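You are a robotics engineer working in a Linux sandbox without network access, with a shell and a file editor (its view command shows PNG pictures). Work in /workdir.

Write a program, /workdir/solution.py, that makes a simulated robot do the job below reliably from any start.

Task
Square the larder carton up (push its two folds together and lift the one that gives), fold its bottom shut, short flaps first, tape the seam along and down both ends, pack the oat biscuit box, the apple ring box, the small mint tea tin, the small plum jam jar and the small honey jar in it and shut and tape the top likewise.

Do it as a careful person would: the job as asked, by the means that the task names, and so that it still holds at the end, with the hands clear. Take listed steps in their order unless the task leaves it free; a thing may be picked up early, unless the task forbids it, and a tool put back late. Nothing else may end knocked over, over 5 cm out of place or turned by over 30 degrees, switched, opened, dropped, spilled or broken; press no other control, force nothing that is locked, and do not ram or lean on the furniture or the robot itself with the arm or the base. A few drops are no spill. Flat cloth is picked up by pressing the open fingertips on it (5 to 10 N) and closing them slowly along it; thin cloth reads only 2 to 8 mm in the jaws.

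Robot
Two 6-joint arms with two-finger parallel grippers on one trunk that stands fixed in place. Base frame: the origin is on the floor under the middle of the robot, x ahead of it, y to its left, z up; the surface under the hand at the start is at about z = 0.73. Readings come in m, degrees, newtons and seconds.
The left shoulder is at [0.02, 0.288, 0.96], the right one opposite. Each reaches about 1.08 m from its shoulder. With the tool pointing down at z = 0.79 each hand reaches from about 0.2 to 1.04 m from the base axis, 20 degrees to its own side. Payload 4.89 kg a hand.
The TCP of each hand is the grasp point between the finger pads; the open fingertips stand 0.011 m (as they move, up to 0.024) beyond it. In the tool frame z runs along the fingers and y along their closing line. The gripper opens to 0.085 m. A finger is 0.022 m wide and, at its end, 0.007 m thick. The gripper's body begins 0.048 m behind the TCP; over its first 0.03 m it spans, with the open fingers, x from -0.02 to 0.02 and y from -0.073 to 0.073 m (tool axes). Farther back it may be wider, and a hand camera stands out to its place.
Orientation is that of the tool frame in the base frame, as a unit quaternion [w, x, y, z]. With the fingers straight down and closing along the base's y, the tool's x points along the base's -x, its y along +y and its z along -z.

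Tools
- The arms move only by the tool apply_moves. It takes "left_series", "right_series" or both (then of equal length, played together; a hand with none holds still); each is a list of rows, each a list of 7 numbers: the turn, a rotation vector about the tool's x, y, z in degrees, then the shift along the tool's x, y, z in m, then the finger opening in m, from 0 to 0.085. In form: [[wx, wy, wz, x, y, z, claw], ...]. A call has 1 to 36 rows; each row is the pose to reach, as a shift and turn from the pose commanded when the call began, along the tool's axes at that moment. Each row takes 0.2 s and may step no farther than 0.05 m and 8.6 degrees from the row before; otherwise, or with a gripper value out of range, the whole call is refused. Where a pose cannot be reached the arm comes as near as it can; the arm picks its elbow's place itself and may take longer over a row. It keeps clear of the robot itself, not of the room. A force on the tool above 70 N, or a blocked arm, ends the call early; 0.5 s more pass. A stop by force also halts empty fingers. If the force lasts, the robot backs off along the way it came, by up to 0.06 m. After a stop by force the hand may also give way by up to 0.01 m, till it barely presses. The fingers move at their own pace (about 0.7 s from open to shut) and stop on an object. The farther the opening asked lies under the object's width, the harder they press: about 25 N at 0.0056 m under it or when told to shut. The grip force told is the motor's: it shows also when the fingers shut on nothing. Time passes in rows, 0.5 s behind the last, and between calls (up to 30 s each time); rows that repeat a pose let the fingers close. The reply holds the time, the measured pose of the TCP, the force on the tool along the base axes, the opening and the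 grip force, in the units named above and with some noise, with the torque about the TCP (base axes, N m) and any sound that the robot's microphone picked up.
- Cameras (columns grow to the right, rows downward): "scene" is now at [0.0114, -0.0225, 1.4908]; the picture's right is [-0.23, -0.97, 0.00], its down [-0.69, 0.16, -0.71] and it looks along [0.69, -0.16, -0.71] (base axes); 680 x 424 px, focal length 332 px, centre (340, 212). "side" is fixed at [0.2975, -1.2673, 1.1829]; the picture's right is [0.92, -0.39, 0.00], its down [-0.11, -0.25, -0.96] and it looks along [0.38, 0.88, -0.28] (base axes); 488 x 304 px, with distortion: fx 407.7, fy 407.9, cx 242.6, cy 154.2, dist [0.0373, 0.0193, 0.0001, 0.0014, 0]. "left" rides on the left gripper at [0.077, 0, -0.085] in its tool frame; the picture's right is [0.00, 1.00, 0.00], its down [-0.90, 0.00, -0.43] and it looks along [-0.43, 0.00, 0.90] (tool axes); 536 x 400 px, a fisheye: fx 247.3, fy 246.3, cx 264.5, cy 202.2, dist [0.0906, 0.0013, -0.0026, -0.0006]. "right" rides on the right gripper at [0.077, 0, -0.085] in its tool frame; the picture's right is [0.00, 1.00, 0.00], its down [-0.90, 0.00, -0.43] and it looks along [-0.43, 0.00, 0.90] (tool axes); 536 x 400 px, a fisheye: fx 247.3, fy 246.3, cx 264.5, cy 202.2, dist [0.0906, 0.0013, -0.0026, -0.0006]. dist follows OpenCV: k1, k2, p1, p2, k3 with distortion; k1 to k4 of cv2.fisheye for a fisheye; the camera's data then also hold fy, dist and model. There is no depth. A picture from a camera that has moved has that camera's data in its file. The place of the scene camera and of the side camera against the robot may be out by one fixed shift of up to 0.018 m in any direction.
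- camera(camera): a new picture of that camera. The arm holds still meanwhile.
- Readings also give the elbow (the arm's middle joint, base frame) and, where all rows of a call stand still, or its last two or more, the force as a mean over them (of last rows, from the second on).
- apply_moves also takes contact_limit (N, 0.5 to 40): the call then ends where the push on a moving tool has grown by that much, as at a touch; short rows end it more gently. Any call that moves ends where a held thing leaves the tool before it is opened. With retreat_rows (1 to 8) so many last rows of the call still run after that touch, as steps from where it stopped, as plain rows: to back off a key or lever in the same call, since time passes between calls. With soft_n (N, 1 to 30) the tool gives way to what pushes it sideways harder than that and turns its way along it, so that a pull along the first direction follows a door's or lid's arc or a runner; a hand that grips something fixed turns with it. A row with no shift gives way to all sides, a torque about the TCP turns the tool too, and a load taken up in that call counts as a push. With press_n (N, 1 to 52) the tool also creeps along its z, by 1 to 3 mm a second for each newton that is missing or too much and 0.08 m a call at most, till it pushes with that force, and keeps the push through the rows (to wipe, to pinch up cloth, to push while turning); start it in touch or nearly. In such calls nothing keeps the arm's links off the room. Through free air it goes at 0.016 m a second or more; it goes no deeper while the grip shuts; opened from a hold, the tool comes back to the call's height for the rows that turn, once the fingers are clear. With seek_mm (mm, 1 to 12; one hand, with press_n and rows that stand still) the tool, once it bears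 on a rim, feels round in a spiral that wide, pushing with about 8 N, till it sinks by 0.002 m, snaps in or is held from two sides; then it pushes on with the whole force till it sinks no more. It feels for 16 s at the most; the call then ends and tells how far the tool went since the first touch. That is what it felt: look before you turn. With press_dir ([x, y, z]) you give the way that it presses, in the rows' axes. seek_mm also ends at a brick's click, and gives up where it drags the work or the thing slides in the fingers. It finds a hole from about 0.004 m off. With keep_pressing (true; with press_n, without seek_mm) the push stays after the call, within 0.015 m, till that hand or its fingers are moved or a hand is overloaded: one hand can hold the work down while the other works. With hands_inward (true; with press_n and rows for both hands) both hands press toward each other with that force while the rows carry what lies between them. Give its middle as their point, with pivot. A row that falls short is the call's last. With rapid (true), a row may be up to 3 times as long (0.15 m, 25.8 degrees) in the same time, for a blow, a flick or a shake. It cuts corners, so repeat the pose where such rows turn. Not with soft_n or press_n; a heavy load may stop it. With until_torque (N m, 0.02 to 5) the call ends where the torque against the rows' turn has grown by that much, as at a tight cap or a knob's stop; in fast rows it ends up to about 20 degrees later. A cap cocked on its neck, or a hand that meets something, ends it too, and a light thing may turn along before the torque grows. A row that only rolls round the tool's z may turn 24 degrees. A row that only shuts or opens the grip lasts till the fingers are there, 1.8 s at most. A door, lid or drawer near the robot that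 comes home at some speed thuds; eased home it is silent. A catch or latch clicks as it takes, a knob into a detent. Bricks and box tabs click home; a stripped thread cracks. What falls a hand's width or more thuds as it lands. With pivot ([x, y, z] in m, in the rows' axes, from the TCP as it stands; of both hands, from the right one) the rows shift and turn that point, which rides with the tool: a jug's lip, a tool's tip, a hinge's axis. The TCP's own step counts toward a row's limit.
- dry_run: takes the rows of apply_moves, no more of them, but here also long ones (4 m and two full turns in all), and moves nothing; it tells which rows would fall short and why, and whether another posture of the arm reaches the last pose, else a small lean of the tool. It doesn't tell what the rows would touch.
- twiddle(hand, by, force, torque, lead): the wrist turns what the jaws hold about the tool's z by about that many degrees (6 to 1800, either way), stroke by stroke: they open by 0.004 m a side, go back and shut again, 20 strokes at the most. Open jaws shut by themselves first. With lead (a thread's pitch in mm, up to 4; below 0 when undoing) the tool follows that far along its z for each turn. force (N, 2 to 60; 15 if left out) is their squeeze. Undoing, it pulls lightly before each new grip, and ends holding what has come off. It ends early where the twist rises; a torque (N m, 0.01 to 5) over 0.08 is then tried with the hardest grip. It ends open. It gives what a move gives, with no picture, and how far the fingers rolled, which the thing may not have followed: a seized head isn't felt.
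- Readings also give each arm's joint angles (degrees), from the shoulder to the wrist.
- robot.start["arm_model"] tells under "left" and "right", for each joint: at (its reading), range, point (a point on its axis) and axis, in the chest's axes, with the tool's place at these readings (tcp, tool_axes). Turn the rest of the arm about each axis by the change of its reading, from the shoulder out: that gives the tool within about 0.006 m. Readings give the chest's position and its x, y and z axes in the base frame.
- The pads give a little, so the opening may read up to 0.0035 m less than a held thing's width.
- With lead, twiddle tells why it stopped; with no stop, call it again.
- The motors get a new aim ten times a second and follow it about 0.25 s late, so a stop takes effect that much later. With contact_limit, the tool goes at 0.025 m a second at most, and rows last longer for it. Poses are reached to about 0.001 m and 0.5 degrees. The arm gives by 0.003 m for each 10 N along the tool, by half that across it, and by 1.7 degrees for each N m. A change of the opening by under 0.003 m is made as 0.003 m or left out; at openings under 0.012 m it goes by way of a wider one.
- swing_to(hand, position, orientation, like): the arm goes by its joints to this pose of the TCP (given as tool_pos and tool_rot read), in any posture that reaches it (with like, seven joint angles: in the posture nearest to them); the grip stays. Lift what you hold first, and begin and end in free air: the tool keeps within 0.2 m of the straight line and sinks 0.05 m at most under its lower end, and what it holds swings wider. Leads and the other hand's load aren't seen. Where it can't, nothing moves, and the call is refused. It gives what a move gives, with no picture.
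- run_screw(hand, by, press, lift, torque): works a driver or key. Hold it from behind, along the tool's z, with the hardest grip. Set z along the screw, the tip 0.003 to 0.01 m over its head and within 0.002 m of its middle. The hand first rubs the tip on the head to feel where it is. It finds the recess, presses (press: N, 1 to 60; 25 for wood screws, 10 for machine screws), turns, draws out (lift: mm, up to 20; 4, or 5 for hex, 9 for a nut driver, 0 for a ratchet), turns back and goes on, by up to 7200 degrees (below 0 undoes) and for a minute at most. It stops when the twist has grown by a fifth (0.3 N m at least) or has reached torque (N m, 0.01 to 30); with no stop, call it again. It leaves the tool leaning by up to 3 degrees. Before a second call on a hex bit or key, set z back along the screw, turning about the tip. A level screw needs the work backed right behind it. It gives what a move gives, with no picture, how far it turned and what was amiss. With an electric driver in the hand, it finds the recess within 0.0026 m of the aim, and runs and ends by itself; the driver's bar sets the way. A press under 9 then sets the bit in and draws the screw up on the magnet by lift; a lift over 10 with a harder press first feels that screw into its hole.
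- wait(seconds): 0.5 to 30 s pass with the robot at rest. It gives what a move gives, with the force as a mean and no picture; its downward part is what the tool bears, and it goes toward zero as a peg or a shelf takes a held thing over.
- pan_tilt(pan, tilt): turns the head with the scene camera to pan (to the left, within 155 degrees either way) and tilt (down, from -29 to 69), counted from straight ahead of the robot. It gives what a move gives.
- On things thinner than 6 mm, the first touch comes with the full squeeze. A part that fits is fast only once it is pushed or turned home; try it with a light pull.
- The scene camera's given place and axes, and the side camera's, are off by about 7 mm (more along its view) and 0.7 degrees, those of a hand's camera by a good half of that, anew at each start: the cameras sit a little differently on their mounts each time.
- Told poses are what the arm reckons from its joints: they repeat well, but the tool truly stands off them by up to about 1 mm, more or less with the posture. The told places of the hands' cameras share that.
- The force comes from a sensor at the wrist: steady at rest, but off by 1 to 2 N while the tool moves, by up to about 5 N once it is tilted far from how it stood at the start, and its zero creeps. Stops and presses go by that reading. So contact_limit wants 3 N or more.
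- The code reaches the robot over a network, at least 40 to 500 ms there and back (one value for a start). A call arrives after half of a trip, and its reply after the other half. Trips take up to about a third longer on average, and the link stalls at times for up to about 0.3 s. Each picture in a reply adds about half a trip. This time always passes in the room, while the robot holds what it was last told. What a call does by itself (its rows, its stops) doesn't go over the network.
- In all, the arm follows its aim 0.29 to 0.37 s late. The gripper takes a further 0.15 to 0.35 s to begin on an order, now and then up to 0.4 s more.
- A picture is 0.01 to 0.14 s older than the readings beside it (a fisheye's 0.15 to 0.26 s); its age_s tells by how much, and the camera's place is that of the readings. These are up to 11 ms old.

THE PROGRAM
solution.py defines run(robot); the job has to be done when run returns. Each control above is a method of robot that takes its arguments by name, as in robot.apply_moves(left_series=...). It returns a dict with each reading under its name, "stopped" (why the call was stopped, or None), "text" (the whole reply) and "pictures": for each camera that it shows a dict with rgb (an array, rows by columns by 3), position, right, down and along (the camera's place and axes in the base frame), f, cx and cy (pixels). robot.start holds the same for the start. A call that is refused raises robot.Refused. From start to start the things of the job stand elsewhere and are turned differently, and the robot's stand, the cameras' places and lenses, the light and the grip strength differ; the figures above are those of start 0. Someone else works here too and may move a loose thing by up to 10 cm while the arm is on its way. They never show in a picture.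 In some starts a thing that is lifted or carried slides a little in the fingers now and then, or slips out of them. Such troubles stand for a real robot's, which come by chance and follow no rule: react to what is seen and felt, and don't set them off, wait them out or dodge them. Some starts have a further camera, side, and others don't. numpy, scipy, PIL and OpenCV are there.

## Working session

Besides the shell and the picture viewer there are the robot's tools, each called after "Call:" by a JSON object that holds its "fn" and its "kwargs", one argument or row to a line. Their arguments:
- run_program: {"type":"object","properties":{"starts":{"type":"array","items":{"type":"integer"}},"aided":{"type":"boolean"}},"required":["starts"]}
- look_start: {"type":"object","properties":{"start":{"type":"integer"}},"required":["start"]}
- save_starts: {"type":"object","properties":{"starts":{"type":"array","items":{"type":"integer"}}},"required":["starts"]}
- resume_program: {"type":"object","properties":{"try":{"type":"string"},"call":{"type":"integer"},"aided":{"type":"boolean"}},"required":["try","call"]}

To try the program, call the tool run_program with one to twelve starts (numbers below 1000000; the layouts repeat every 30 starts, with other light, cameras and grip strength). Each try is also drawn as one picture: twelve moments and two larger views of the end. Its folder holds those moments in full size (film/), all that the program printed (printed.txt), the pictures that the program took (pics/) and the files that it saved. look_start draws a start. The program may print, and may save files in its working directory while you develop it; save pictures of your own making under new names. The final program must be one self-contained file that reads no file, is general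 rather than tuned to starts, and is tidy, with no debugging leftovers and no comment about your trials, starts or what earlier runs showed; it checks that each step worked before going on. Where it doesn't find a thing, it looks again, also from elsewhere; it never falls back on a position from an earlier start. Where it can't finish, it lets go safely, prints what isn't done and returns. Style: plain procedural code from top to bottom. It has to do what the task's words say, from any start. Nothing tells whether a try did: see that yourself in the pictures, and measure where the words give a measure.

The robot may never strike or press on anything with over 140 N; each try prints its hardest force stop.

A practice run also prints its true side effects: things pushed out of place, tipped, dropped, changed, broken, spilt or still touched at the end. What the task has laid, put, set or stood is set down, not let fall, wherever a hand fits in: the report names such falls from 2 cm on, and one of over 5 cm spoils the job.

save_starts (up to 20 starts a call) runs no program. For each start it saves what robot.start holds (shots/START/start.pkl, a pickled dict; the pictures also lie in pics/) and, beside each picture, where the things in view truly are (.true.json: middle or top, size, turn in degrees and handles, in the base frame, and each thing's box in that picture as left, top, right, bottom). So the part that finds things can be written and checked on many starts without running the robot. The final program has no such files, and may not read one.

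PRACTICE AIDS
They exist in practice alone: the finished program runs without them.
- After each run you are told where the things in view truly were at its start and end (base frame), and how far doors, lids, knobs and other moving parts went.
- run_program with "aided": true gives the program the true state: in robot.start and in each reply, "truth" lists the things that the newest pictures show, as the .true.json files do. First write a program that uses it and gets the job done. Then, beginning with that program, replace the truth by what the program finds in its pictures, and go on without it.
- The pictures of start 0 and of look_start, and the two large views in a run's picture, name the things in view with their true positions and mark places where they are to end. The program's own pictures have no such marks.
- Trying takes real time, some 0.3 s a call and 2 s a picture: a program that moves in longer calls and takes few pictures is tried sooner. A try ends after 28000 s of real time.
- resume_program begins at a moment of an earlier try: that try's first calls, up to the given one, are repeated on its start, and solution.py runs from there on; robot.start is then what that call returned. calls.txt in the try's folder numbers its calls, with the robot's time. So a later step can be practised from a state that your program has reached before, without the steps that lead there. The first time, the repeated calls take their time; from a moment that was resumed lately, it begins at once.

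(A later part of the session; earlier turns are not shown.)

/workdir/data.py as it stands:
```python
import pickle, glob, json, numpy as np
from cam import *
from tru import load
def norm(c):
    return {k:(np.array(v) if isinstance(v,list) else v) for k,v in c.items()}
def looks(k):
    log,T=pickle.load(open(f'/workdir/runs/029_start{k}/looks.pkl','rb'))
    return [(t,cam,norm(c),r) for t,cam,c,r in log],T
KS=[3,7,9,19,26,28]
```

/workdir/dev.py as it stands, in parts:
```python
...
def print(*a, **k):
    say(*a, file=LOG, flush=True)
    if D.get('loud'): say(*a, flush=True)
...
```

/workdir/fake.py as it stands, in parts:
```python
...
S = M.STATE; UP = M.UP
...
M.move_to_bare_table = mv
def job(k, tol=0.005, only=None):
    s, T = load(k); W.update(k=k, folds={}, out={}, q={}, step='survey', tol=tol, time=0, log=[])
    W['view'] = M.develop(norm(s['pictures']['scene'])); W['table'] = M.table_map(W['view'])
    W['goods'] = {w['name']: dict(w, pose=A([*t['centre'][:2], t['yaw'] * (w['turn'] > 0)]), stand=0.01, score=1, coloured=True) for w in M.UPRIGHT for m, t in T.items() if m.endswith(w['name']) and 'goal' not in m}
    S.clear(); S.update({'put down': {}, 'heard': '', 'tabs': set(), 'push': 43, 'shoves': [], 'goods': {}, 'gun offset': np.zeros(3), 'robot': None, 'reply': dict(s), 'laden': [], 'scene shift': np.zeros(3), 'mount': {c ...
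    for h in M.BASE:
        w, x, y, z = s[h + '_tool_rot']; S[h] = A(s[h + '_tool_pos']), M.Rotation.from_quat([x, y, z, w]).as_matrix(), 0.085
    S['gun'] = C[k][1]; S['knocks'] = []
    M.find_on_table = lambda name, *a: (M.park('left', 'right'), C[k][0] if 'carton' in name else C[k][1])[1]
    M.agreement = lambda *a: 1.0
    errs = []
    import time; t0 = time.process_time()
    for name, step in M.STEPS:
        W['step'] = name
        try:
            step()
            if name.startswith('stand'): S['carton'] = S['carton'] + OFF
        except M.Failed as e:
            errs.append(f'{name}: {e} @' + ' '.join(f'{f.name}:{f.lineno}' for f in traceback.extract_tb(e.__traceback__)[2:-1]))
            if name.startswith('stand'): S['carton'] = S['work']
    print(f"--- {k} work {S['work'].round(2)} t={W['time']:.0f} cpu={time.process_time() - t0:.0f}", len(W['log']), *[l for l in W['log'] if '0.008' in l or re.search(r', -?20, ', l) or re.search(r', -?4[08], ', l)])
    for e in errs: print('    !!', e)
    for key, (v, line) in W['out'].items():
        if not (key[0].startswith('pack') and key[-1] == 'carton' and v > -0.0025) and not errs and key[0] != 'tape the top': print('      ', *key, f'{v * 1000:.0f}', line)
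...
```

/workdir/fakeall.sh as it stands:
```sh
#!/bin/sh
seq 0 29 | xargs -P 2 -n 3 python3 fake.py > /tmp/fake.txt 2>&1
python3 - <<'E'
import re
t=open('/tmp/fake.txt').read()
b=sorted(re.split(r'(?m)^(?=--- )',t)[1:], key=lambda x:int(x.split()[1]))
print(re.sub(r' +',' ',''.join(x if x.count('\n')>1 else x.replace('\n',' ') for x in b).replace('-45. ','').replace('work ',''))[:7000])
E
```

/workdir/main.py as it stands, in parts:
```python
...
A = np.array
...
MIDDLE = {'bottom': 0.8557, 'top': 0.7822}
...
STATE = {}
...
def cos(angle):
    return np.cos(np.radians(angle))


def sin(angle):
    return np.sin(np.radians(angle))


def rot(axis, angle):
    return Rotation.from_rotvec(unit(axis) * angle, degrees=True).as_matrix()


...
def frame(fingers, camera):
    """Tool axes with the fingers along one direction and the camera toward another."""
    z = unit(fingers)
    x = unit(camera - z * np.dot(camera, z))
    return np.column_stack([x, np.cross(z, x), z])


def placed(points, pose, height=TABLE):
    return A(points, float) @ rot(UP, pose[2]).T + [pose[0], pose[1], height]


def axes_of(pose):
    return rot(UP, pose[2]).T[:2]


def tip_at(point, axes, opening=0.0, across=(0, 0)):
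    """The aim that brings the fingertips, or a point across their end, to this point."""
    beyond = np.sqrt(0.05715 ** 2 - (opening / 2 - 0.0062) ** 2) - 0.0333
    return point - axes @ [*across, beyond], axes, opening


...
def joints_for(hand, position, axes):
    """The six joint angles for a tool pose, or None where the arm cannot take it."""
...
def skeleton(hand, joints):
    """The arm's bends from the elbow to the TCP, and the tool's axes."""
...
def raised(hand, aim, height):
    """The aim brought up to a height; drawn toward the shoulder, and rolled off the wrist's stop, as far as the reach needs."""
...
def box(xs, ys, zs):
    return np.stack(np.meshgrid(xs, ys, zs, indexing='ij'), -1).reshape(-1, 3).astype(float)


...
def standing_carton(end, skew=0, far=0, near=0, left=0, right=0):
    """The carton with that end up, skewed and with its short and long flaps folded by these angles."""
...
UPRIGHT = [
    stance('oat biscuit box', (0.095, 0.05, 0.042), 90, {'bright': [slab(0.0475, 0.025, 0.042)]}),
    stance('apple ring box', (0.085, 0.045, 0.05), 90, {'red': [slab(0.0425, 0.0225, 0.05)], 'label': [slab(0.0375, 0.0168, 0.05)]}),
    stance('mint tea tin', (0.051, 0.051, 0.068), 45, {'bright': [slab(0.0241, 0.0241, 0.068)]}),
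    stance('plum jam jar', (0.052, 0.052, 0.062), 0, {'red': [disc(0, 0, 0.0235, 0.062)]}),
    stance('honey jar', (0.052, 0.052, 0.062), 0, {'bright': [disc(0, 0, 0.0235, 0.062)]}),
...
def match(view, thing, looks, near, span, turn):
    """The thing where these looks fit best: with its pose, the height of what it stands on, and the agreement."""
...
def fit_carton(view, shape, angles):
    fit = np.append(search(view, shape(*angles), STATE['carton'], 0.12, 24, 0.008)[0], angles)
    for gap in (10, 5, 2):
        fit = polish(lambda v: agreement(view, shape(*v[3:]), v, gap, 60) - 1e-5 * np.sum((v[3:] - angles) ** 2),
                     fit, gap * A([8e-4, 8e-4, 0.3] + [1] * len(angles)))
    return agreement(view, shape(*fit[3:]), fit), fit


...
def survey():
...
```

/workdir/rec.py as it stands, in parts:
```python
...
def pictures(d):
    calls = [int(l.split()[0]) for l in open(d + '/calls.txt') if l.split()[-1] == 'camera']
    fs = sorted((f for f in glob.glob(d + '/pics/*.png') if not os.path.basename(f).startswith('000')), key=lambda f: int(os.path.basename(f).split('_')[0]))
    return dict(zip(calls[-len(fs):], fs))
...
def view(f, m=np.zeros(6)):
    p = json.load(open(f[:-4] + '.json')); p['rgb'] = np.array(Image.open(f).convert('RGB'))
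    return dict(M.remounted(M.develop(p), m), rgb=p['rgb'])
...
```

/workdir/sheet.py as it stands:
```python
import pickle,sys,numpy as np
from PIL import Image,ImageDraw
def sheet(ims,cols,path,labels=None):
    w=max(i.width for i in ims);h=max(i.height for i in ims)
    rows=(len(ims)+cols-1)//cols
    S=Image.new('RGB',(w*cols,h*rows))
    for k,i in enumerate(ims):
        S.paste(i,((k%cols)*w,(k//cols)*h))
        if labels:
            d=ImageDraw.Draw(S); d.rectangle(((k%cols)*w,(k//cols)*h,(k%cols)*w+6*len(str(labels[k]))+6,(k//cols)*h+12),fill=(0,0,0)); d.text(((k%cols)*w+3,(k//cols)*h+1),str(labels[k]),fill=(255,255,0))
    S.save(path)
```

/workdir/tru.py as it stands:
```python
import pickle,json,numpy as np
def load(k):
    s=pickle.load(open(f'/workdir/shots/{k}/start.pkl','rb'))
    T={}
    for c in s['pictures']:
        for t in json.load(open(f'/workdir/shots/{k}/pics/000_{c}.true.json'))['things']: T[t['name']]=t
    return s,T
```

View /tmp/v.png

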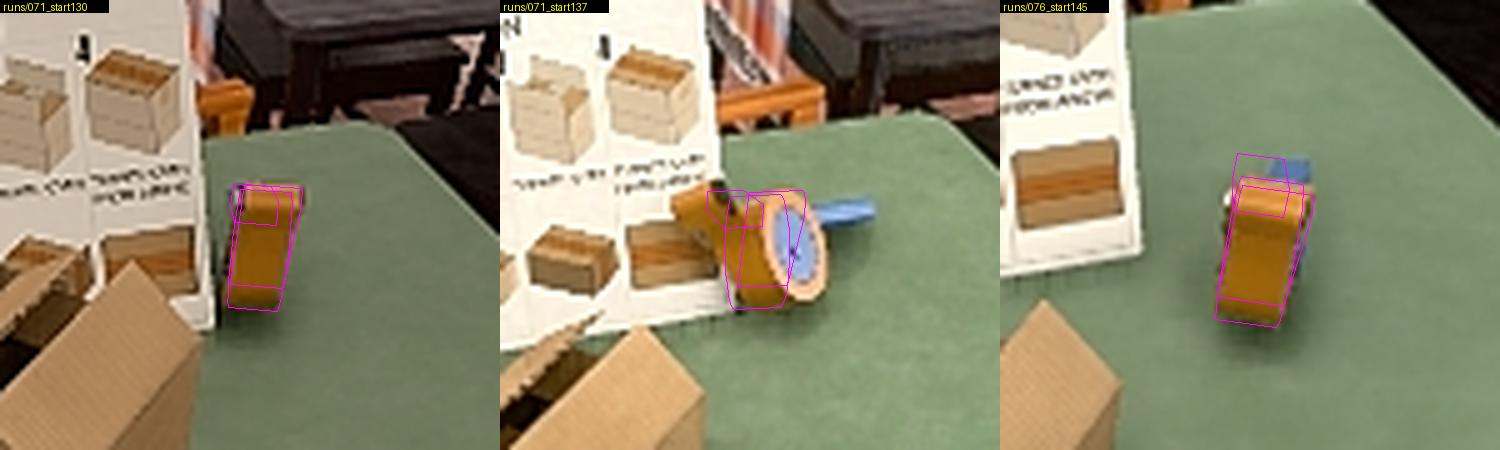

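```bash
cd /workdir && cat src/d_carton.py
```

```text
# ---------------------------------------------------------------- squaring, standing, turning over

def square_up():
    """Stop the left fold, push the right one, lift it, and bend the walls past upright."""
    pose = find_carton(lambda: FLAT_CARTON)[0]
    ex, ey = axes_of(pose)
    folds = {'left': placed([-0.111, -0.025, 0], pose), 'right': placed([0.259, -0.025, 0], pose)}
    inward = {'left': ex, 'right': -ex}
    leans = {}

    def finger(hand, point, tilt):
        side = np.dot(inward[hand], ex)
        axes = rot(ex, leans[hand]) @ rot(ey, -side * tilt) @ frame(-UP, -ey)
        return tip_at(point, axes, 0, (0.011 * min(1, leans[hand] / 5), -0.007 * side))

    def trial(hand, lean):
        leans[hand] = lean
        if hand == 'left':
            return [finger(hand, folds[hand] + 0.02 * ex + 0.02 * UP, 10)]
        return [finger(hand, folds[hand] + 0.015 * ex + 0.02 * UP, 20), finger(hand, folds[hand] - 0.03 * ex + 0.14 * UP, -3)]

    def touch_down(hand, tilt):
        """Feel for the table beside a fold. Gives how high the hand is held up."""
        travel(hand, finger(hand, folds[hand] - 0.009 * inward[hand] + 0.1 * UP, tilt), 0.95)
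        nudge(hand, -0.075 * UP)
        if not nudge(hand, -0.035 * UP, step=0.002, touch=4):
            raise Failed('the table is not felt beside the carton')
        note('table', hand, STATE[hand][0][2] - finger(hand, folds[hand], tilt)[0][2])
        return STATE[hand][0][2] - finger(hand, folds[hand], tilt)[0][2]

    for hand, tilt, gap, highest in (('right', 20, 0.004, 0.0065), ('left', 10, 0.0005, 0.005)):
        first_in_reach(hand, range(0, 40, 3), lambda lean: trial(hand, lean))
        if touch_down(hand, tilt) > highest + STATE['shoves'].count(hand) * 0.003:
            park(*(other for other in BASE if other != hand))
            touch_down(hand, -4)
            move(hand, shifted(STATE[hand], 0.002 * UP), shifted(STATE[hand], 0.002 * UP + 0.04 * inward[hand]), step=0.004)
            nudge(hand, 0.02 * UP - 0.01 * inward[hand])
            STATE['shoves'].append(hand)
            raise Failed('the carton had to be pushed clear of its neighbours first')
        nudge(hand, gap * UP)
    nudge('left', 0.009 * ex, step=0.004)
    unloaded = force('right')
    touched = nudge('right', -0.035 * ex, step=0.002, touch=6)
    stop = folds['left'] + STATE['left'][0] - finger('left', folds['left'], 10)[0]
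    fold = folds['right'] + STATE['right'][0] - finger('right', folds['right'], 20)[0]
    note('folds', np.dot(fold - stop, ex))
    if not touched or abs(np.dot(fold - stop, ex) - 0.364) > 0.01:
        raise Failed('the folds are not felt')

    def along(angle):
        return cos(angle) * ex + sin(angle) * UP

    def both(angle, squeeze):
        tilt = np.interp(angle, [35, 85], [10, 42])
        slide = np.interp(angle, [15, 72], [0, 0.07]) * ex
        share = np.interp(angle, [20, 60], [0.5, 0])
        hinge = fold - 2 * HALF_Y * along(2) + slide
        return {'left': finger('left', stop + slide + share * squeeze * ex + 0.014 * (sin(tilt) - sin(10)) * UP, tilt),
                'right': finger('right', hinge + (2 * HALF_Y - (1 - share) * squeeze) * along(angle), np.interp(angle, [20, 75], [20, -8]))}

    angle, squeeze = 2, 0.024
    play([both(angle, squeeze)], step=0.003, hold=2)
    for goal, wanted in ((2, STATE['push']), (14, STATE['push']), (26, 14), (48, 12), (70, 14), (92, 16), (104, 12), (118, 6)):
        felt = np.dot(force('right') - unloaded, along(angle))
        note('square', angle, squeeze, felt, force('left'))
        if angle >= 26 and felt < 2:
            STATE['push'] += 6
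            raise Failed('the fold did not come up')
        eased = squeeze + (wanted - felt) * np.interp(goal, [20, 70], [0.00085, 0.0005])
        way = [both(*pair) for pair in zip(np.linspace(angle, goal, 8)[1:], np.linspace(squeeze, eased, 8)[1:])]
        play(way if goal <= 92 else [{'right': row['right']} for row in way], step=0.006, hold=2)
        angle, squeeze = goal, eased
        if goal == 92:
            move('left', shifted(STATE['left'], 0.012 * (UP - ex)), shifted(STATE['left'], 0.1 * UP - 0.03 * ex))
            park('left')
    nudge('right', 0.045 * along(220), step=0.002, touch=8)
    move('right', *[both(angle, 0)['right'] for angle in np.linspace(132, 66, 12)], step=0.008)
    nudge('right', 0.03 * ex + 0.05 * UP)
    STATE['carton'] = np.append(pose[:2] + 0.055 * ex[:2], pose[2])
    if find_carton(lying_carton, [88])[1][0] < 55:
        raise Failed('the carton does not stay open')


def set_carton_down():
    felt = nudge('right', -0.05 * UP, step=0.002, touch=4)
    STATE['put down'] = {}
    set_jaws('right', 0.03)
    nudge('right', 0.07 * UP)
    return felt


def stand_up(end):
    """Pinch the upper flap that points at the robot, let the carton hang from it, and set it down."""
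    pose, (angle,) = find_carton(partial(lying_carton, shut=end == 'top'), [88])
    ey = axes_of(pose)[1]
    middle = A([HALF_Y * cos(angle), 0, HALF_Y + CARD])
    corners = corners_of(lying_carton(angle, end == 'top')) - middle
    pinch = A([HALF_Y * cos(angle), 0.03 - LONG_CREASE - FLAP, HALF_Y + CARD / 2])
    start = placed(middle + pinch, pose)
    offset = rot(X, -90) @ pinch
    centre = start - rot(UP, pose[2]) @ offset

    def aims(choice):
        dip, side, final = choice

        def hanging(share, yaw, over, gap):
            turn = rot(UP, yaw) @ rot(X, -90 * share)
            height = TABLE + gap - ((corners - pinch) @ turn.T)[:, 2].min()
            return A([*over[:2], height]), turn @ rot(X, -dip * (1 - share)) @ frame(Y, side * X), 0.0
        ready = start, hanging(0, pose[2], start, 0)[1], 0.05
        goal = placed(offset, [*STATE['work'][:2], final])
        return [shifted(ready, 0.03 * UP - 0.075 * ey), shifted(ready, -0.06 * ey), ready,
                *[hanging(share, pose[2], start, 0.04) for share in np.linspace(0, 1, 16)],
                *[hanging(1, yaw, centre + rot(UP, yaw) @ offset, 0.04) for yaw in np.linspace(pose[2], final, 20)],
                hanging(1, final, goal, 0.04), hanging(1, final, goal, 0.01)]

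    way = aims(first_in_reach('right', product(range(10, 34, 2), (1, -1), STATE['work'][2] - A([180, 0])), aims))
    travel('right', way[0])
    move('right', *way[:2], step=0.015)
    if move('right', way[2], step=0.005, touch=6) or not 0.0018 < set_jaws('right', 0) < 0.025:
        set_jaws('right', 0.05)
        move('right', way[1], step=0.015)
        raise Failed('the flap is not in the jaws')
    note('pinch', STATE['reply']['right_width'], force('right'))
    STATE['put down'] = {'right': set_carton_down}
    move('right', *way[3:], step=0.02, hold=1)
    note('hanging', force('right'))
    STATE['carton'] = STATE['work']
    if not set_carton_down():
        raise Failed('the carton was not felt to stand')
    find_carton(partial(standing_carton, end), [0])


def tip_over():
    """Clamp the end walls between both hands and lay the carton down, its open end toward the right arm."""
    shut = standing_carton('bottom', 0, 90, 90, 90, 90)
    pose = find_carton(lambda: shut)[0]
    ex, ey = axes_of(pose)
    pivot = A([0, -0.02, MIDDLE['bottom'] - TABLE])
    corners = corners_of(shut) - pivot

    def clamp(share, gap, lift, choice):
        tilt, ahead, lean = choice
        height = lift - (corners @ rot(X, -90 * share).T)[:, 2].min()
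        centre = placed([0, np.interp(share, [0, 1], [pivot[1], ahead]), height], pose)
        turning = rot(ex, 55 - 90 * share) @ frame(cos(40) * ex - sin(40) * UP, -UP)
        still = rot(ex, lean) @ frame(-sin(tilt) * ex - cos(tilt) * UP, ex)
        return {'left': tip_at(centre - (HALF_X + CARD + gap) * ex, turning, 0.05, (-0.011, 0)),
                'right': tip_at(centre + (HALF_X + CARD + gap) * ex, still, 0, (-0.011, 0))}

    choice = first_in_reach('right', product((28, 26, 24), (0.036, 0.01, -0.02), range(0, 85, 5)),
                            lambda c: [clamp(share, gap, 0.02, c)['right'] for share, gap in ((0, 0.018), (0.4, 0), (1, 0.012))])
    for hand in ('right', 'left'):
        travel(hand, clamp(0, 0.018, 0.02, choice)[hand])
    play([clamp(0, 0.01, 0, choice)], step=0.01, hold=2)
    unloaded = {hand: force(hand) for hand in BASE}

    def squeeze():
        return np.dot(force('right') - unloaded['right'] - force('left') + unloaded['left'], ex) / 2

    for gap in (-0.004, -0.006, -0.008):
        play([clamp(0, gap, 0, choice)], step=0.002, hold=2)
        note('clamp', gap, squeeze())
        if squeeze() > 6:
            break
    else:
        raise Failed('the end walls are not felt')
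    play([clamp(share, gap, 0.012, choice) for share in np.linspace(0, 1, 24)], step=0.008, hold=1)
    note('turned', squeeze(), force('left'), force('right'))
    play([clamp(1, gap, 0, choice), clamp(1, 0.004, 0, choice)], step=0.002)
    play([clamp(1, 0.012, 0.02, choice)], step=0.01)
    park('left')
    STATE['carton'] = np.append(pose[:2] + choice[1] * ey[:2], pose[2])
    find_carton(partial(lying_carton, shut=True), [88])


# ---------------------------------------------------------------- folding the flaps

def expect_push(hand, unloaded, low, high, what):
    push = (force(hand) - unloaded)[2]
    note(what, push, force(hand))
    if not low < push < high:
        raise Failed(f'{what}: the push is {push:.0f} N')


def press_down(unloaded, wanted, what):
    """Shift the left hand, which rests on the carton, until it pushes down about that hard. Gives the shift."""
    start = STATE['left'][0]
    for _ in range(4):
        push = (force('left') - unloaded)[2]
        note(what, push, force('left'))
        if abs(push - wanted) < 0.2 * wanted:
            return STATE['left'][0] - start
        nudge('left', np.clip(0.0005 * (push - wanted), -0.003, 0.003) * UP, step=0.003, hold=2)
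    raise Failed(f'{what}: the push is {push:.0f} N')


def fold_short_flaps(pose, end):
    """Push both in together and well past flat, so that they stay more than half shut."""
    ex, ey = axes_of(pose)

    def on_face(hand, angle, gap, lean, tilt):
        side, tilt = (1, 0) if hand == 'right' else (-1, tilt)
        axes = rot(ex, lean) @ rot(ey, side * tilt) @ frame(-UP, side * ex)
        along, normal = cos(angle) * UP - side * sin(angle) * ex, sin(angle) * UP + side * cos(angle) * ex
        crease = placed([side * HALF_X, 0.09 * sin(lean), SHORT_CREASE], pose, MIDDLE[end])
        radius = 0.052 if hand == 'right' else np.interp(angle, [45, 90], [0.046, 0.054])
        return tip_at(crease + radius * along + (CARD + gap + np.abs(normal @ axes[:, :2]) @ [0.011, 0.007]) * normal, axes)

    lean = first_in_reach('right', range(0, 36, 3), lambda a: [shifted(on_face('right', 0, 0.025, a, 0), 0.04 * UP)])
    tilt = first_in_reach('left', (40, 46, 52), lambda a: [on_face('left', angle, 0, lean, a) for angle in (0, 90, 121)])
    for hand in ('right', 'left'):
        travel(hand, on_face(hand, 0, 0.025, lean, tilt), MIDDLE[end] + 0.17)
    play([{hand: on_face(hand, angle, -0.002, lean, tilt) for hand in BASE} for angle in np.linspace(0, 121 if end == 'bottom' else 115, 24)], step=0.006, hold=12)
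    note('short flaps', force('left'), force('right'))
    play([{hand: on_face(hand, angle, 0, lean, tilt) for hand in BASE} for angle in np.linspace(110, 50, 7)], step=0.012)
    play([{hand: shifted(STATE[hand], 0.08 * UP) for hand in BASE}], step=0.02)
    park('left')


def fold_long_flap(pose, end, side, start, half_way):
    """Press on the edge of a long flap, which keeps the carton from sliding, and draw it shut."""
    ex, ey = axes_of(pose)

    def on_edge(angle, lean, up=0.0):
        push = min(16, 5.3 / max(sin(angle), 0.01))
        inward = np.interp(angle, [30, 50, 90], [FLAP, FLAP, FLAP - 0.006]) * sin(angle) - CARD / 2 * cos(angle) - 0.003 * cos(angle) ** 2
        height = FLAP * cos(angle) + CARD * sin(angle) - 0.00036 * push
        point = placed([-0.085, side * (HALF_Y - inward), LONG_CREASE + height + up], pose, MIDDLE[end])
        return tip_at(point, frame(sin(lean) * ex - cos(lean) * UP, -ey), 0, (0, 0.007))

    lean = first_in_reach('left', range(35, 60, 4), lambda a: [on_edge(0, a, 0.02), on_edge(90, a)])
    if np.linalg.norm(STATE['left'][0] - on_edge(start, lean)[0]) > 0.2:
        travel('left', shifted(on_edge(start, lean, 0.03), -0.04 * ex))
    move('left', on_edge(start, lean, 0.02), step=0.02, hold=1)
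    unloaded = force('left')
    move('left', on_edge(start, lean, 0.008), on_edge(start, lean), step=0.003, hold=2)
    sunk = press_down(unloaded, 14, 'edge of a long flap')[2] if start < 15 else 0
    move('left', *[on_edge(angle, lean, sunk * cos(angle)) for angle in np.linspace(start, 52, 18)], step=0.004, hold=2)
    expect_push('left', unloaded, 2, 25, 'long flap half shut')
    half_way()
    move('left', *[on_edge(angle, lean, sunk * cos(angle)) for angle in np.linspace(52, 91, 12)], step=0.005, hold=8)
    expect_push('left', unloaded, 2, 30, 'long flap shut')
    move('left', *[on_edge(angle, lean) for angle in np.linspace(90, 45, 6)], on_edge(45, lean, 0.05), step=0.012)


def fold_long_flaps(pose, end, far, near, left, right):
    """The right hand keeps both short flaps down until the left has a long flap over them."""
    ex, ey = axes_of(pose)
    if left < 38:
        keeper = tip_at(placed([FLAP * (sin(near) - sin(far)) / 2, -0.03, LONG_CREASE - 0.008], pose, MIDDLE[end]), frame(-UP, -ey), OPEN)
        travel('right', shifted(keeper, 0.1 * UP), MIDDLE[end] + 0.2)
        unloaded = force('right')
        move('right', keeper, step=0.012, hold=2, touch=20)
        expect_push('right', unloaded, -3, 15, 'short flaps held')
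        away = shifted(keeper, 0.11 * UP - 0.005 * ey), shifted(keeper, 0.14 * UP + 0.05 * ex - 0.1 * ey)
        fold_long_flap(pose, end, 1, left, partial(move, 'right', *away, step=0.02))
    else:
        park('right')
    if right < 38:
        fold_long_flap(pose, end, -1, right, lambda: None)
    park('left')


def fold_flaps(end):
    """Look how far the flaps are, and fold whichever are next until all lie in."""
    states = (0, 0, 0, 0, 0), (0, 66, 66, 0, 0), (0, 80, 80, 40, 0), (0, 86, 86, 46, 46)
    for _ in range(5):
        pose, (_, far, near, left, right) = find_carton(partial(standing_carton, end), *states)
        if min(far, near) < 50:
            fold_short_flaps(pose, end)
        elif min(left, right) < 38:
            fold_long_flaps(pose, end, far, near, left, right)
        else:
            return
    raise Failed('the flaps do not stay folded')
```

View /workdir/runs/076_start148/film.png

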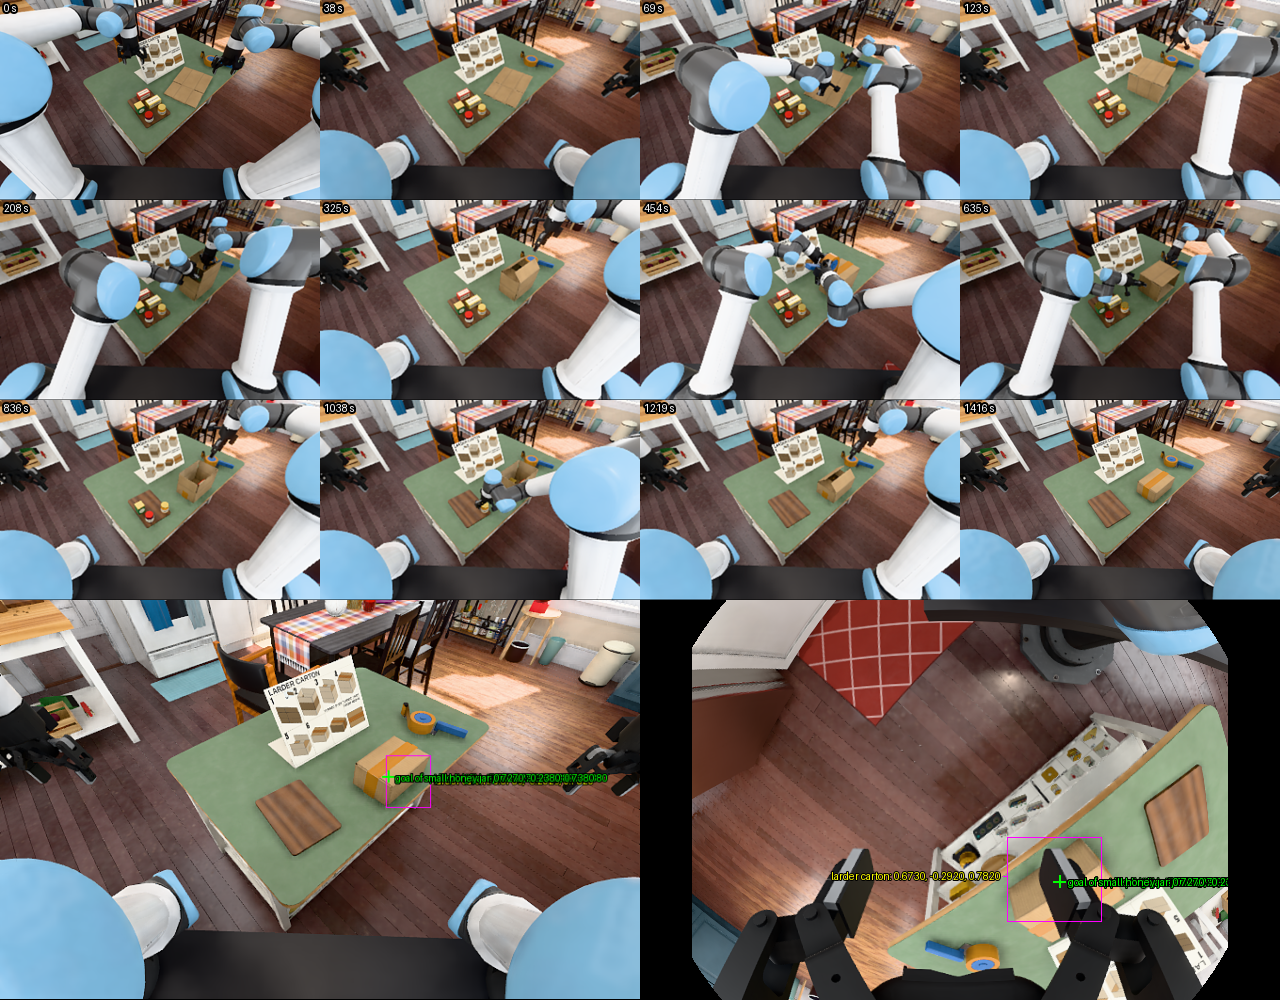

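```bash
cd /workdir && ls runs/076_start148/film; awk '$2>540 && $2<720' runs/076_start148/calls.txt | tr '\n' ';' | sed 's/ s apply_moves//g'; echo; ls -d runs/*_start28 runs/*_start58 runs/*_start88 runs/*_start118 2>/dev/null; cat runs/*_start118/printed.txt; sed -n 1,98p fake.py
```

```text
00_0s.png
01_38s.png
02_69s.png
03_123s.png
04_208s.png
05_325s.png
06_454s.png
07_635s.png
08_836s.png
09_1038s.png
10_1219s.png
11_1416s.png
155 544.8;156 546.2;157 552.4;158 557.9;159 558.0 s camera;160 566.8;161 569.9;162 577.2;163 579.6;164 581.1;165 588.0;166 589.5;167 595.6;168 601.2;169 601.3 s camera;170 610.1;171 613.2;172 620.3;173 622.9;174 626.0;175 632.3;176 634.9;177 636.7;178 638.0;179 644.7;180 652.6;181 655.7;182 655.8 s camera;183 658.0;184 658.1 s camera;185 666.8;186 669.9;187 671.4;188 674.5;189 676.7;190 684.6;191 691.5;192 693.5;193 695.4;194 696.5;195 701.2;196 701.3 s camera;197 704.5;198 704.6 s camera;199 710.2;200 710.3 s camera;
runs/029_start28
runs/055_start28
runs/056_start28
runs/057_start28
runs/059_start28
runs/060_start28
runs/065_start118
runs/066_start28
runs/067_start28
runs/070_start28
The carton is packed and taped shut.
"""Offline: play the whole job on nominal poses, report reach and clearance."""
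import sys, re, pickle, types, traceback, numpy as np
from tru import load
from data import norm
src = open('main.py').read()
src = re.sub(r"raise Failed\((?!f?'the [^\n]*(cannot reach|out of reach))", "(", src).replace("> highest +", "> 1 + highest +").replace("nudge(hand, -0.035 * UP, step=0.002", "nudge(hand, -0.048 * UP, step=0.002").replace("eased = squeeze + ", "eased = squeeze + 0 * ").replace("excess = np.dot(", "excess = 0 * np.dot(0 * normal, normal) * np.dot(").replace("normal) - push\n", "normal)\n").replace("if 'snap' in STATE['heard']:", "if lean == 42:")
M = types.ModuleType('M'); exec(compile(src, 'main.py', 'exec'), M.__dict__)
from numpy import array as A
S = M.STATE; UP = M.UP
C, L = pickle.load(open('coarse.pkl', 'rb')), pickle.load(open('leaf.pkl', 'rb'))
LIM = A([[-170, 170], [-95, 112], [8, 164], [-66, 273], [8, 170], [-175, 175]])
W = {}
import os; OFF = A(eval(os.environ.get('OFF', '0,0,0')), float)
def spheres(hand, aim):
    q = M.joints_for(hand, *aim[:2]); side = np.sign(M.BASE[hand][1]); z = aim[1][:, 2]
    out, across = M.rot(UP, -side * q[0]).T[:2]; ac = -side * across
    el = M.BASE[hand] + 0.425 * (M.sin(q[1]) * out + M.cos(q[1]) * UP)
    w1 = el + 0.392 * (M.sin(q[1] + q[2]) * out + M.cos(q[1] + q[2]) * UP)
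    w2 = w1 + 0.134 * ac; w3 = aim[0] - 0.242 * z; link = (w3 - w2) / 0.1
    seg = lambda a, b, n, r, nm: [(p, r, nm) for p in np.linspace(a, b, n)]
    P = seg(el, w1, 10, 0.04, 'fore') + seg(w1 - 0.015 * ac, w2, 5, 0.041, 'w1') + seg(w2 - 0.02 * link, w3, 4, 0.041, 'w2') + seg(w3 - 0.02 * z, aim[0] - 0.135 * z, 5, 0.04, 'w3')
    h = aim[2] / 2
    for nm, pts in (('tip', M.box([-.011, .011], [-h - .007, h + .007], [0.011 if h > .035 else 0.02])), ('joint', M.box([-.012, .012], [-h - .031, h + .031], [-.028])),
                    ('knuckle', M.box([-.018, .018], [-.068, 0, .068], [-.076])), ('cam', M.box([.068, .1], [-.018, .018], [-.085, -.115])), ('back', M.box([-.057], [-.018, .018], [-.085, -.12]))):
        P += [(p, 0, nm) for p in aim[0] + pts @ aim[1].T]
    return A([p for p, _, _ in P]), A([r for _, r, _ in P]), [n for _, _, n in P]
def boxdist(P, c, R, half):
    d = np.abs((P - c) @ R) - half
    return np.linalg.norm(np.maximum(d, 0), axis=1) + np.minimum(d.max(1), 0)
def flag(key, val):
    key = (W['step'],) + key
    if key not in W['out'] or val < W['out'][key][0]: W['out'][key] = (val, W['line'])
def check(hands):
    sp = {}
    for h in ('left', 'right'):
        q = M.joints_for(h, *S[h][:2])
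        if q is None: flag((h, 'FAR'), -1); return
        m = np.minimum(q - LIM[:, 0], LIM[:, 1] - q)
        if h in hands:
            if m.min() < 1: flag((h, f'LIMIT{m.argmin()}'), m.min() / 1000)
            if h in W['q'] and np.abs(q - W['q'][h]).max() > 40: flag((h, f'JUMP{np.abs(q - W["q"][h]).argmax()}'), -1)
        W['q'][h] = q
        sp[h] = spheres(h, S[h])
    for h in hands:
        P, r, nm = sp[h]; tips = A([n in ('tip',) for n in nm]); fingers = A([n in ('tip', 'joint') for n in nm])
        obs = {'table': np.where(M.distance_to(W['table']['top'], P) < r + 0.02, P[:, 2] - 0.73 + tips * 0.1 + 0.005, 1)}
        lp = L[W['k']]
        obs['leaf'] = boxdist(P, M.placed([0, 0.0725, 0.13], lp), M.rot(UP, lp[2]) @ M.rot(M.X, -29), A([0.212, 0.003, 0.15]))
        for n, t in W['goods'].items():
            p, st, half = t['pose'], t['stand'], t['size'] / 2
            obs[n.split()[0]] = boxdist(P, M.placed([0, 0, st + half[2]], p), M.rot(UP, p[2]), half) + (0.1 * fingers if W['step'].startswith('pack') else 0)
        if not (W['step'].startswith('tape') and h == 'right'):
            g = S['gun']; Rg = M.rot(UP, g[2]); Q = P - M.placed([0.036, 0.008, 0], g)
            obs['gun'] = np.minimum.reduce([np.hypot(np.maximum(np.hypot(Q[:, 0], Q[:, 1]) - 0.054, 0), np.maximum(Q[:, 2] - 0.058, 0)), boxdist(P, M.placed([-0.09, -0.017, 0.029], g), Rg, A([0.063, 0.011, 0.02])), boxdist(P, M.placed([0.115, -0.04, 0.029], g), Rg, A([0.04, 0.022, 0.029]))])
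        if W['step'].startswith(('tape', 'fold')) or W['step'].startswith('pack'):
            c = S['carton']; top = 0.18 if 'bottom' in W['step'] or 'pack' in W['step'] else 0.108
            d = boxdist(P, M.placed([0, 0, top / 2], c), M.rot(UP, c[2]), A([0.113, 0.078, top / 2])) + 0.1 * tips
            obs['carton'] = d + 0.1 * fingers * ('fold' in W['step'])
            if 'pack' in W['step']:
                obs['carton'] = np.minimum.reduce([boxdist(P, M.placed([sx * 0.1117, sy * 0.0767, 0.09], c), M.rot(UP, c[2]), A([0.0017 if sx else 0.11, 0.0017 if sy else 0.075, 0.0895])) for sx, sy in ((1, 0), (-1, 0), (0, 1), (0, -1))])
        o = 'left' if h == 'right' else 'right'
        obs['arm'] = (np.linalg.norm(P[:, None] - sp[o][0], axis=2) - sp[o][1]).min(1) - 0.01
        for n, d in obs.items():
            d = d - r
            if d.min() < W['tol']: flag((h, nm[d.argmin()], n), d.min())
def play(way, step=0.04, turn=8.0, hold=0, touch=None, **kw):
    st = traceback.extract_stack(); W['line'] = next(f'{f.name}:{f.lineno}' for f in st[::-1][1:] if f.name not in ('move', 'nudge', 'travel', 'set_jaws', 'park')) + ('T' if any(f.name == 'travel' for f in st) else '')
    rows = M.rows_along(way, step, turn)
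    W['time'] += 0.2 * (len(rows) + hold) + 0.8
    if touch and step <= 0.002: rows = rows[:max(1, len(rows) // 2)]
    for i, row in enumerate(rows):
        S.update(row)
        if step > 0.01 or i % 3 == 0 or i == len(rows) - 1: check(list(row))
    for h in way[0]: S['reply'][h + '_width'] = S[h][2]
    S['heard'] += 'rip snap' if abs(W.get('lean', 0)) < 99 else ''
    return bool(touch and step <= 0.002)
M.play = play
M.force = lambda h: np.zeros(3)
M.snap = lambda c: W['view']
M.read_aim = lambda h: S[h]
M.search = lambda view, body, guess, *a: (A(guess, float), 1.0)
M.polish = lambda f, start, steps: A(start, float)
M.gun_in_hand = lambda: True
M.seam_offset = lambda *a: 0
M.check_tape = lambda end: M.find_carton(M.partial(M.standing_carton, end, 0, 90, 90, 90, 90))
M.press_down = lambda *a: np.zeros(3)
def fit_carton(view, shape, angles):
    n = W.setdefault('folds', {}).get(W['step'], 0)
    want = [(0, 0, 0, 0, 0), (0, 66, 66, 0, 0), (0, 86, 86, 46, 46)][min(n, 2)] if len(angles) == 5 else angles
    return (1.0 if tuple(want) == tuple(angles) else 0.9), np.append(S['carton'], angles)
M.fit_carton = fit_carton
for nm in ('fold_short_flaps', 'fold_long_flaps'):
    def wrap(*a, f=getattr(M, nm)):
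        W['folds'][W['step']] = W['folds'].get(W['step'], 0) + 1
        f(*a)
    setattr(M, nm, wrap)
tm0 = M.table_map
def table_map(view):
```

View /workdir/runs/076_start148/film/07_635s.png

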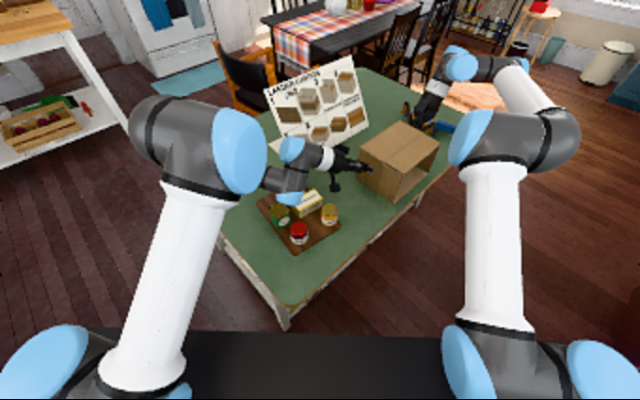

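```bash
cd /workdir && cat > t148.py <<'E'
import rec, main as M, numpy as np, sys, json, pickle
from main import *
from PIL import Image
from sheet import sheet
L=pickle.load(open('leaf.pkl','rb')); print('leaf',L[28])
shut=standing_carton('bottom',0,90,90,90,90)
ims=[];lab=[]
for d in ('runs/076_start148','runs/065_start118'):
    P=rec.pictures(d); S=rec.survey(d); m=S['mount']['right']; print(d,S['work'])
    for k in P:
        if 120<k<200 and 'right' in P[k]:
            v=rec.view(P[k],m); STATE['carton']=S['work']
            sc,fit=fit_carton(v,lambda:shut,())
            print(' ',k,round(sc,2),fit.round(3))
            if '148' in d and k>150: ims.append(Image.fromarray(v['rgb']).resize((402,300))); lab.append(k)
sheet(ims,4,'/tmp/v.png',lab)
E
python t148.py
```

```text
leaf [ 9.16391962e-01 -3.01207439e-02 -4.75663356e+01]
runs/076_start148 [  0.74  -0.25 -45.  ]
  138 0.25 [  0.744  -0.256 -41.314]
  146 0.76 [  0.743  -0.252 -46.196]
  147 0.76 [  0.743  -0.252 -46.148]
  149 0.75 [  0.742  -0.252 -46.136]
  159 0.75 [  0.742  -0.252 -46.477]
  169 0.77 [  0.742  -0.252 -46.194]
  182 0.48 [  0.737  -0.245 -45.754]
  184 0.47 [  0.748  -0.256 -45.093]
  196 0.84 [  0.724  -0.238 -44.667]
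  198 0.84 [  0.724  -0.237 -44.869]
runs/065_start118 [  0.73  -0.25 -45.  ]
  138 0.21 [  0.65   -0.376 -22.176]
  146 0.76 [  0.731  -0.25  -45.175]
  147 0.76 [  0.731  -0.25  -45.065]
  149 0.76 [  0.731  -0.25  -44.967]
  161 0.46 [  0.727  -0.245 -45.215]
  163 0.48 [  0.739  -0.256 -44.462]
  175 0.85 [  0.733  -0.253 -44.616]
  177 0.85 [  0.732  -0.254 -44.641]
  179 0.38 [  0.734  -0.252 -45.09 ]
  181 0.41 [  0.733  -0.248 -45.113]
  183 0.34 [  0.736  -0.255 -44.34 ]
  197 0.86 [  0.732  -0.254 -44.742]
  199 0.16 [  0.727  -0.274 -54.735]
```

View /tmp/v.png

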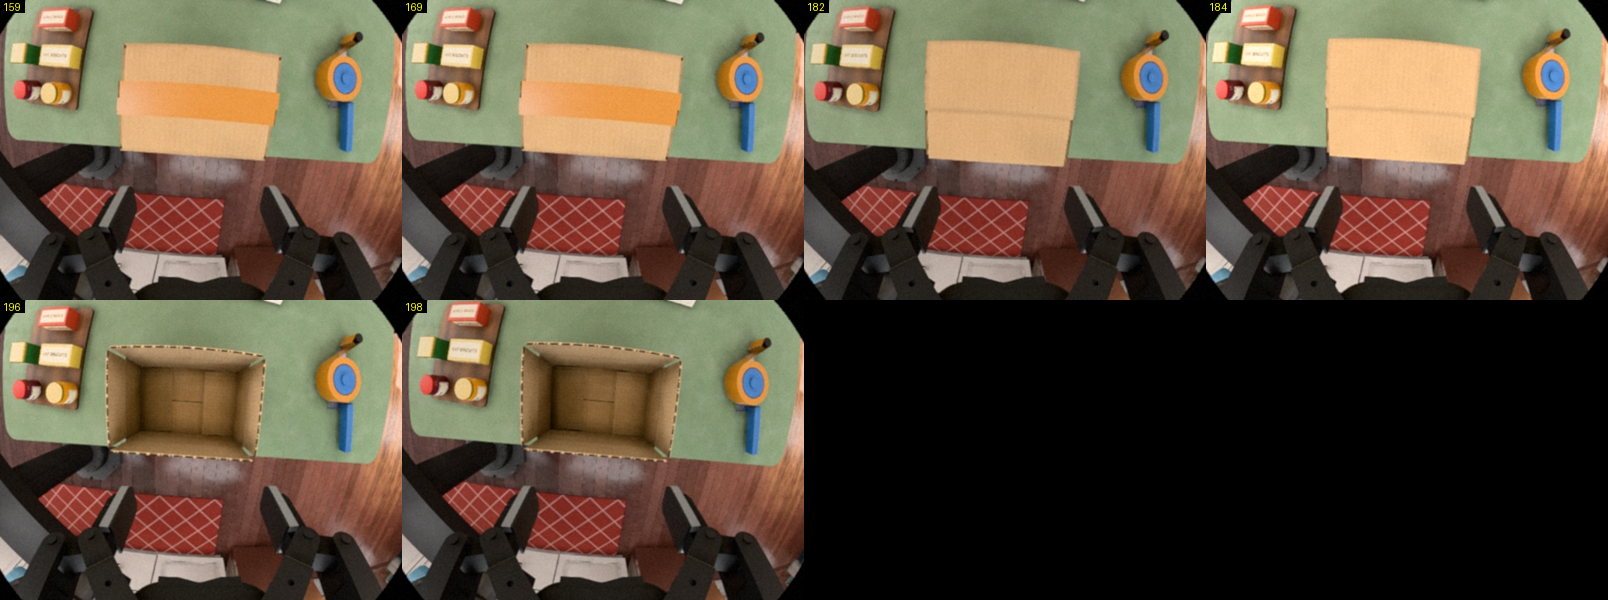

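```bash
cd /workdir && cat > t148.py <<'E'
import fake as F, numpy as np
M=F.M; S=M.STATE; A=np.array
steps=M.STEPS
for c in ([0.742,-0.252,-46.4],[0.731,-0.25,-45]):
    M.STEPS=[steps[0],('set',lambda:S.update(carton=A(c))),steps[5]]
    F.job(28,tol=0.06)
    pose=A(c); ex,ey=M.axes_of(pose)
    centre=M.placed([0,-0.02,0.02+M.MIDDLE['bottom']-M.TABLE],pose)
    turning=M.rot(ex,55)@M.frame(M.cos(40)*ex-M.sin(40)*M.UP,-M.UP)
    aim=M.tip_at(centre-(M.HALF_X+M.CARD+0.018)*ex,turning,0.05,(-0.011,0))
    q=M.joints_for('left',*aim[:2]); print(q.round(1)); print(M.skeleton('left',q)[0].round(3))
    hi=M.raised('left',aim,M.CLEAR); q=M.joints_for('left',*hi[:2]); print(q.round(1)); print(M.skeleton('left',q)[0].round(3))
lp=F.L[28]
print((M.placed([0,0.0725,0.13],lp)+M.box([-0.212,0.212],[0],[-0.15,0.15])@(M.rot(M.UP,lp[2])@M.rot(M.X,-29)).T).round(3))
E
python t148.py
```

```text
--- 28 work [  0.73  -0.25 -45.  ] t=91 cpu=1 0
       tip the carton over left w1 plum 25 tip_over:790
       tip the carton over left w1 honey 14 tip_over:797
       tip the carton over left w2 mint 29 tip_over:805
       tip the carton over left cam oat 41 tip_over:805
       tip the carton over left cam honey 45 tip_over:805
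       tip the carton over left w2 plum 51 tip_over:805
       tip the carton over left w1 apple 59 tip_over:805
[ 45.2  55.5  90.1 210.2 120.7 -48.2]
[[ 0.307  0.172  1.201]
 [ 0.463  0.014  0.877]
 [ 0.368 -0.08   0.877]
 [ 0.398 -0.11   0.968]
 [ 0.618 -0.157  0.878]]
[ 45.2  36.9  89.2 190.7 120.7 -48.2]
[[ 0.24   0.239  1.3  ]
 [ 0.463  0.014  1.069]
 [ 0.368 -0.08   1.069]
 [ 0.398 -0.11   1.159]
 [ 0.618 -0.157  1.07 ]]
--- 28 work [  0.73  -0.25 -45.  ] t=91 cpu=1 0
       tip the carton over left w1 plum 29 tip_over:790
       tip the carton over left w1 honey 15 tip_over:797
       tip the carton over left w2 mint 25 tip_over:805
       tip the carton over left cam honey 33 tip_over:805
       tip the carton over left cam oat 46 tip_over:805
       tip the carton over left w2 plum 40 tip_over:805
[ 46.6  55.2  90.8 209.8 123.2 -46.8]
[[ 0.3    0.167  1.203]
 [ 0.451  0.007  0.878]
 [ 0.353 -0.085  0.878]
 [ 0.384 -0.117  0.968]
 [ 0.605 -0.158  0.878]]
[ 46.6  36.5  89.9 190.2 123.2 -46.8]
[[ 0.234  0.237  1.302]
 [ 0.451  0.007  1.069]
 [ 0.353 -0.085  1.069]
 [ 0.384 -0.117  1.159]
 [ 0.605 -0.158  1.07 ]]
[[ 0.773  0.126  0.729]
 [ 0.881  0.224  0.991]
 [ 1.059 -0.187  0.729]
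 [ 1.167 -0.089  0.991]]
```

```bash
cd /workdir && sed -i "s/P = seg(el, w1, 10, 0.04, 'fore')/P = seg(el, w1, 10, 0.062, 'fore')/" fake.py && sed -i "s/def job(k, tol=0.005/def job(k, tol=0.008/" fake.py && sh fakeall.sh
```

```text
--- 0 [ 0.73 -0.27 ] t=1176 cpu=14 6 --- 1 [ 0.82 -0.21 ] t=1259 cpu=16 8 --- 2 [ 0.78 -0.18 ] t=1116 cpu=11 5 --- 3 [ 0.84 -0.17 -46. ] t=1371 cpu=18 10 --- 4 [ 0.64 -0.19 ] t=1180 cpu=14 6 --- 5 [ 0.78 -0.28 ] t=1265 cpu=16 8 --- 6 [ 0.74 -0.17 ] t=1343 cpu=18 10 --- 7 [ 0.87 -0.33 -49. ] t=1128 cpu=13 5
 square the carton up left knuckle plum 4 touch_down:661
 square the carton up left fore mint -1 square_up:706
--- 8 [ 0.77 -0.23 ] t=1267 cpu=17 8 --- 9 [ 0.72 -0.19 ] t=1264 cpu=17 8 --- 10 [ 0.77 -0.27 ] t=1277 cpu=16 8 --- 11 [ 0.74 -0.25 ] t=1134 cpu=12 5 --- 12 [ 0.74 -0.35 ] t=1132 cpu=12 5 --- 13 [ 0.76 -0.19 ] t=1116 cpu=12 5 --- 14 [ 0.77 -0.31 ] t=1174 cpu=13 6 --- 15 [ 0.78 -0.25 ] t=1128 cpu=12 5 --- 16 [ 0.75 -0.22 ] t=1173 cpu=13 6
 square the carton up left knuckle plum 2 square_up:709
--- 17 [ 0.84 -0.24 -46. ] t=1258 cpu=16 8
 square the carton up left knuckle plum 6 square_up:706
--- 18 [ 0.75 -0.27 ] t=1130 cpu=13 5 --- 19 [ 0.74 -0.27 ] t=1224 cpu=15 7 --- 20 [ 0.8 -0.28 ] t=1347 cpu=17 9
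 square the carton up right joint gun 4 touch_down:661
--- 21 [ 0.84 -0.17 -46. ] t=1378 cpu=18 10 --- 22 [ 0.84 -0.24 -46. ] t=1219 cpu=13 7 --- 23 [ 0.78 -0.14 ] t=1245 cpu=15 8
 square the carton up left knuckle plum 3 square_up:706
 square the carton up left knuckle honey 3 square_up:709
--- 24 [ 0.78 -0.3 ] t=1129 cpu=13 5 --- 25 [ 0.68 -0.26 ] t=1167 cpu=13 6 --- 26 [ 0.89 -0.3 -50. ] t=1293 cpu=16 8 min:l(0, 40, 0, 0.02) --- 27 [ 0.78 -0.21 ] t=1209 cpu=13 7 --- 28 [ 0.73 -0.25 ] t=1117 cpu=12 5
 square the carton up right knuckle gun 5 touch_down:661
 square the carton up left fore mint 6 square_up:706
 tip the carton over left fore honey -5 tip_over:797
--- 29 [ 0.79 -0.18 ] t=1187 cpu=13 6 
```

```bash
cd /workdir && cat > t_jaws.py <<'E'
import rec, main as M, numpy as np, sys, json, pickle
from main import *
for s,name in ((141,'mint tea tin'),(148,'mint tea tin'),(149,'mint tea tin'),(145,'apple ring box')):
    d=f'runs/076_start{s}'
    P=rec.pictures(d); S=rec.survey(d); m=S['mount']['right']; print(d)
    way=[w for w in UPRIGHT if w['name']==name][0]
    near=S['last seen'][name]; out=[]
    for k in P:
        if 170<k<400 and 'scene' not in P[k]:
            v=rec.view(P[k],m if 'right' in P[k] else np.zeros(6))
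            if np.linalg.norm(v['eye'][:2]-near[:2])>0.3: continue
            t=match(v,way,way['looks'][0],[*near[:2],0],0.2,way['turn'])
            if t['score']>0.7 and t['coloured']: out.append(f"{k}{P[k].split('_')[-1][0]} {t['pose'][0]:.3f} {t['pose'][1]:.3f} {t['pose'][2]:.0f} h{v['eye'][2]:.2f}")
    print('   ','; '.join(out))
E
python t_jaws.py
```

```text
runs/076_start141
    199r 0.854 0.243 30 h1.05; 222l 0.855 0.245 31 h0.97; 233r 0.853 0.245 30 h1.05; 235r 0.852 0.242 38 h0.94; 254l 0.855 0.245 31 h0.99; 277r 0.740 0.097 -12 h1.05
runs/076_start148
    202r 0.513 0.141 37 h1.05; 220r 0.513 0.142 38 h1.05; 222r 0.516 0.143 37 h0.95; 249r 0.548 0.057 37 h1.05
runs/076_start149
    227r 0.863 0.175 -42 h1.05
runs/076_start145
    186r 0.864 0.179 -15 h0.93; 202r 0.862 0.178 -15 h1.05; 206l 0.863 0.179 -15 h0.97; 217r 0.701 0.198 76 h1.05; 219r 0.700 0.201 75 h0.94; 231r 0.712 0.251 83 h1.05; 233r 0.710 0.254 82 h0.94
```

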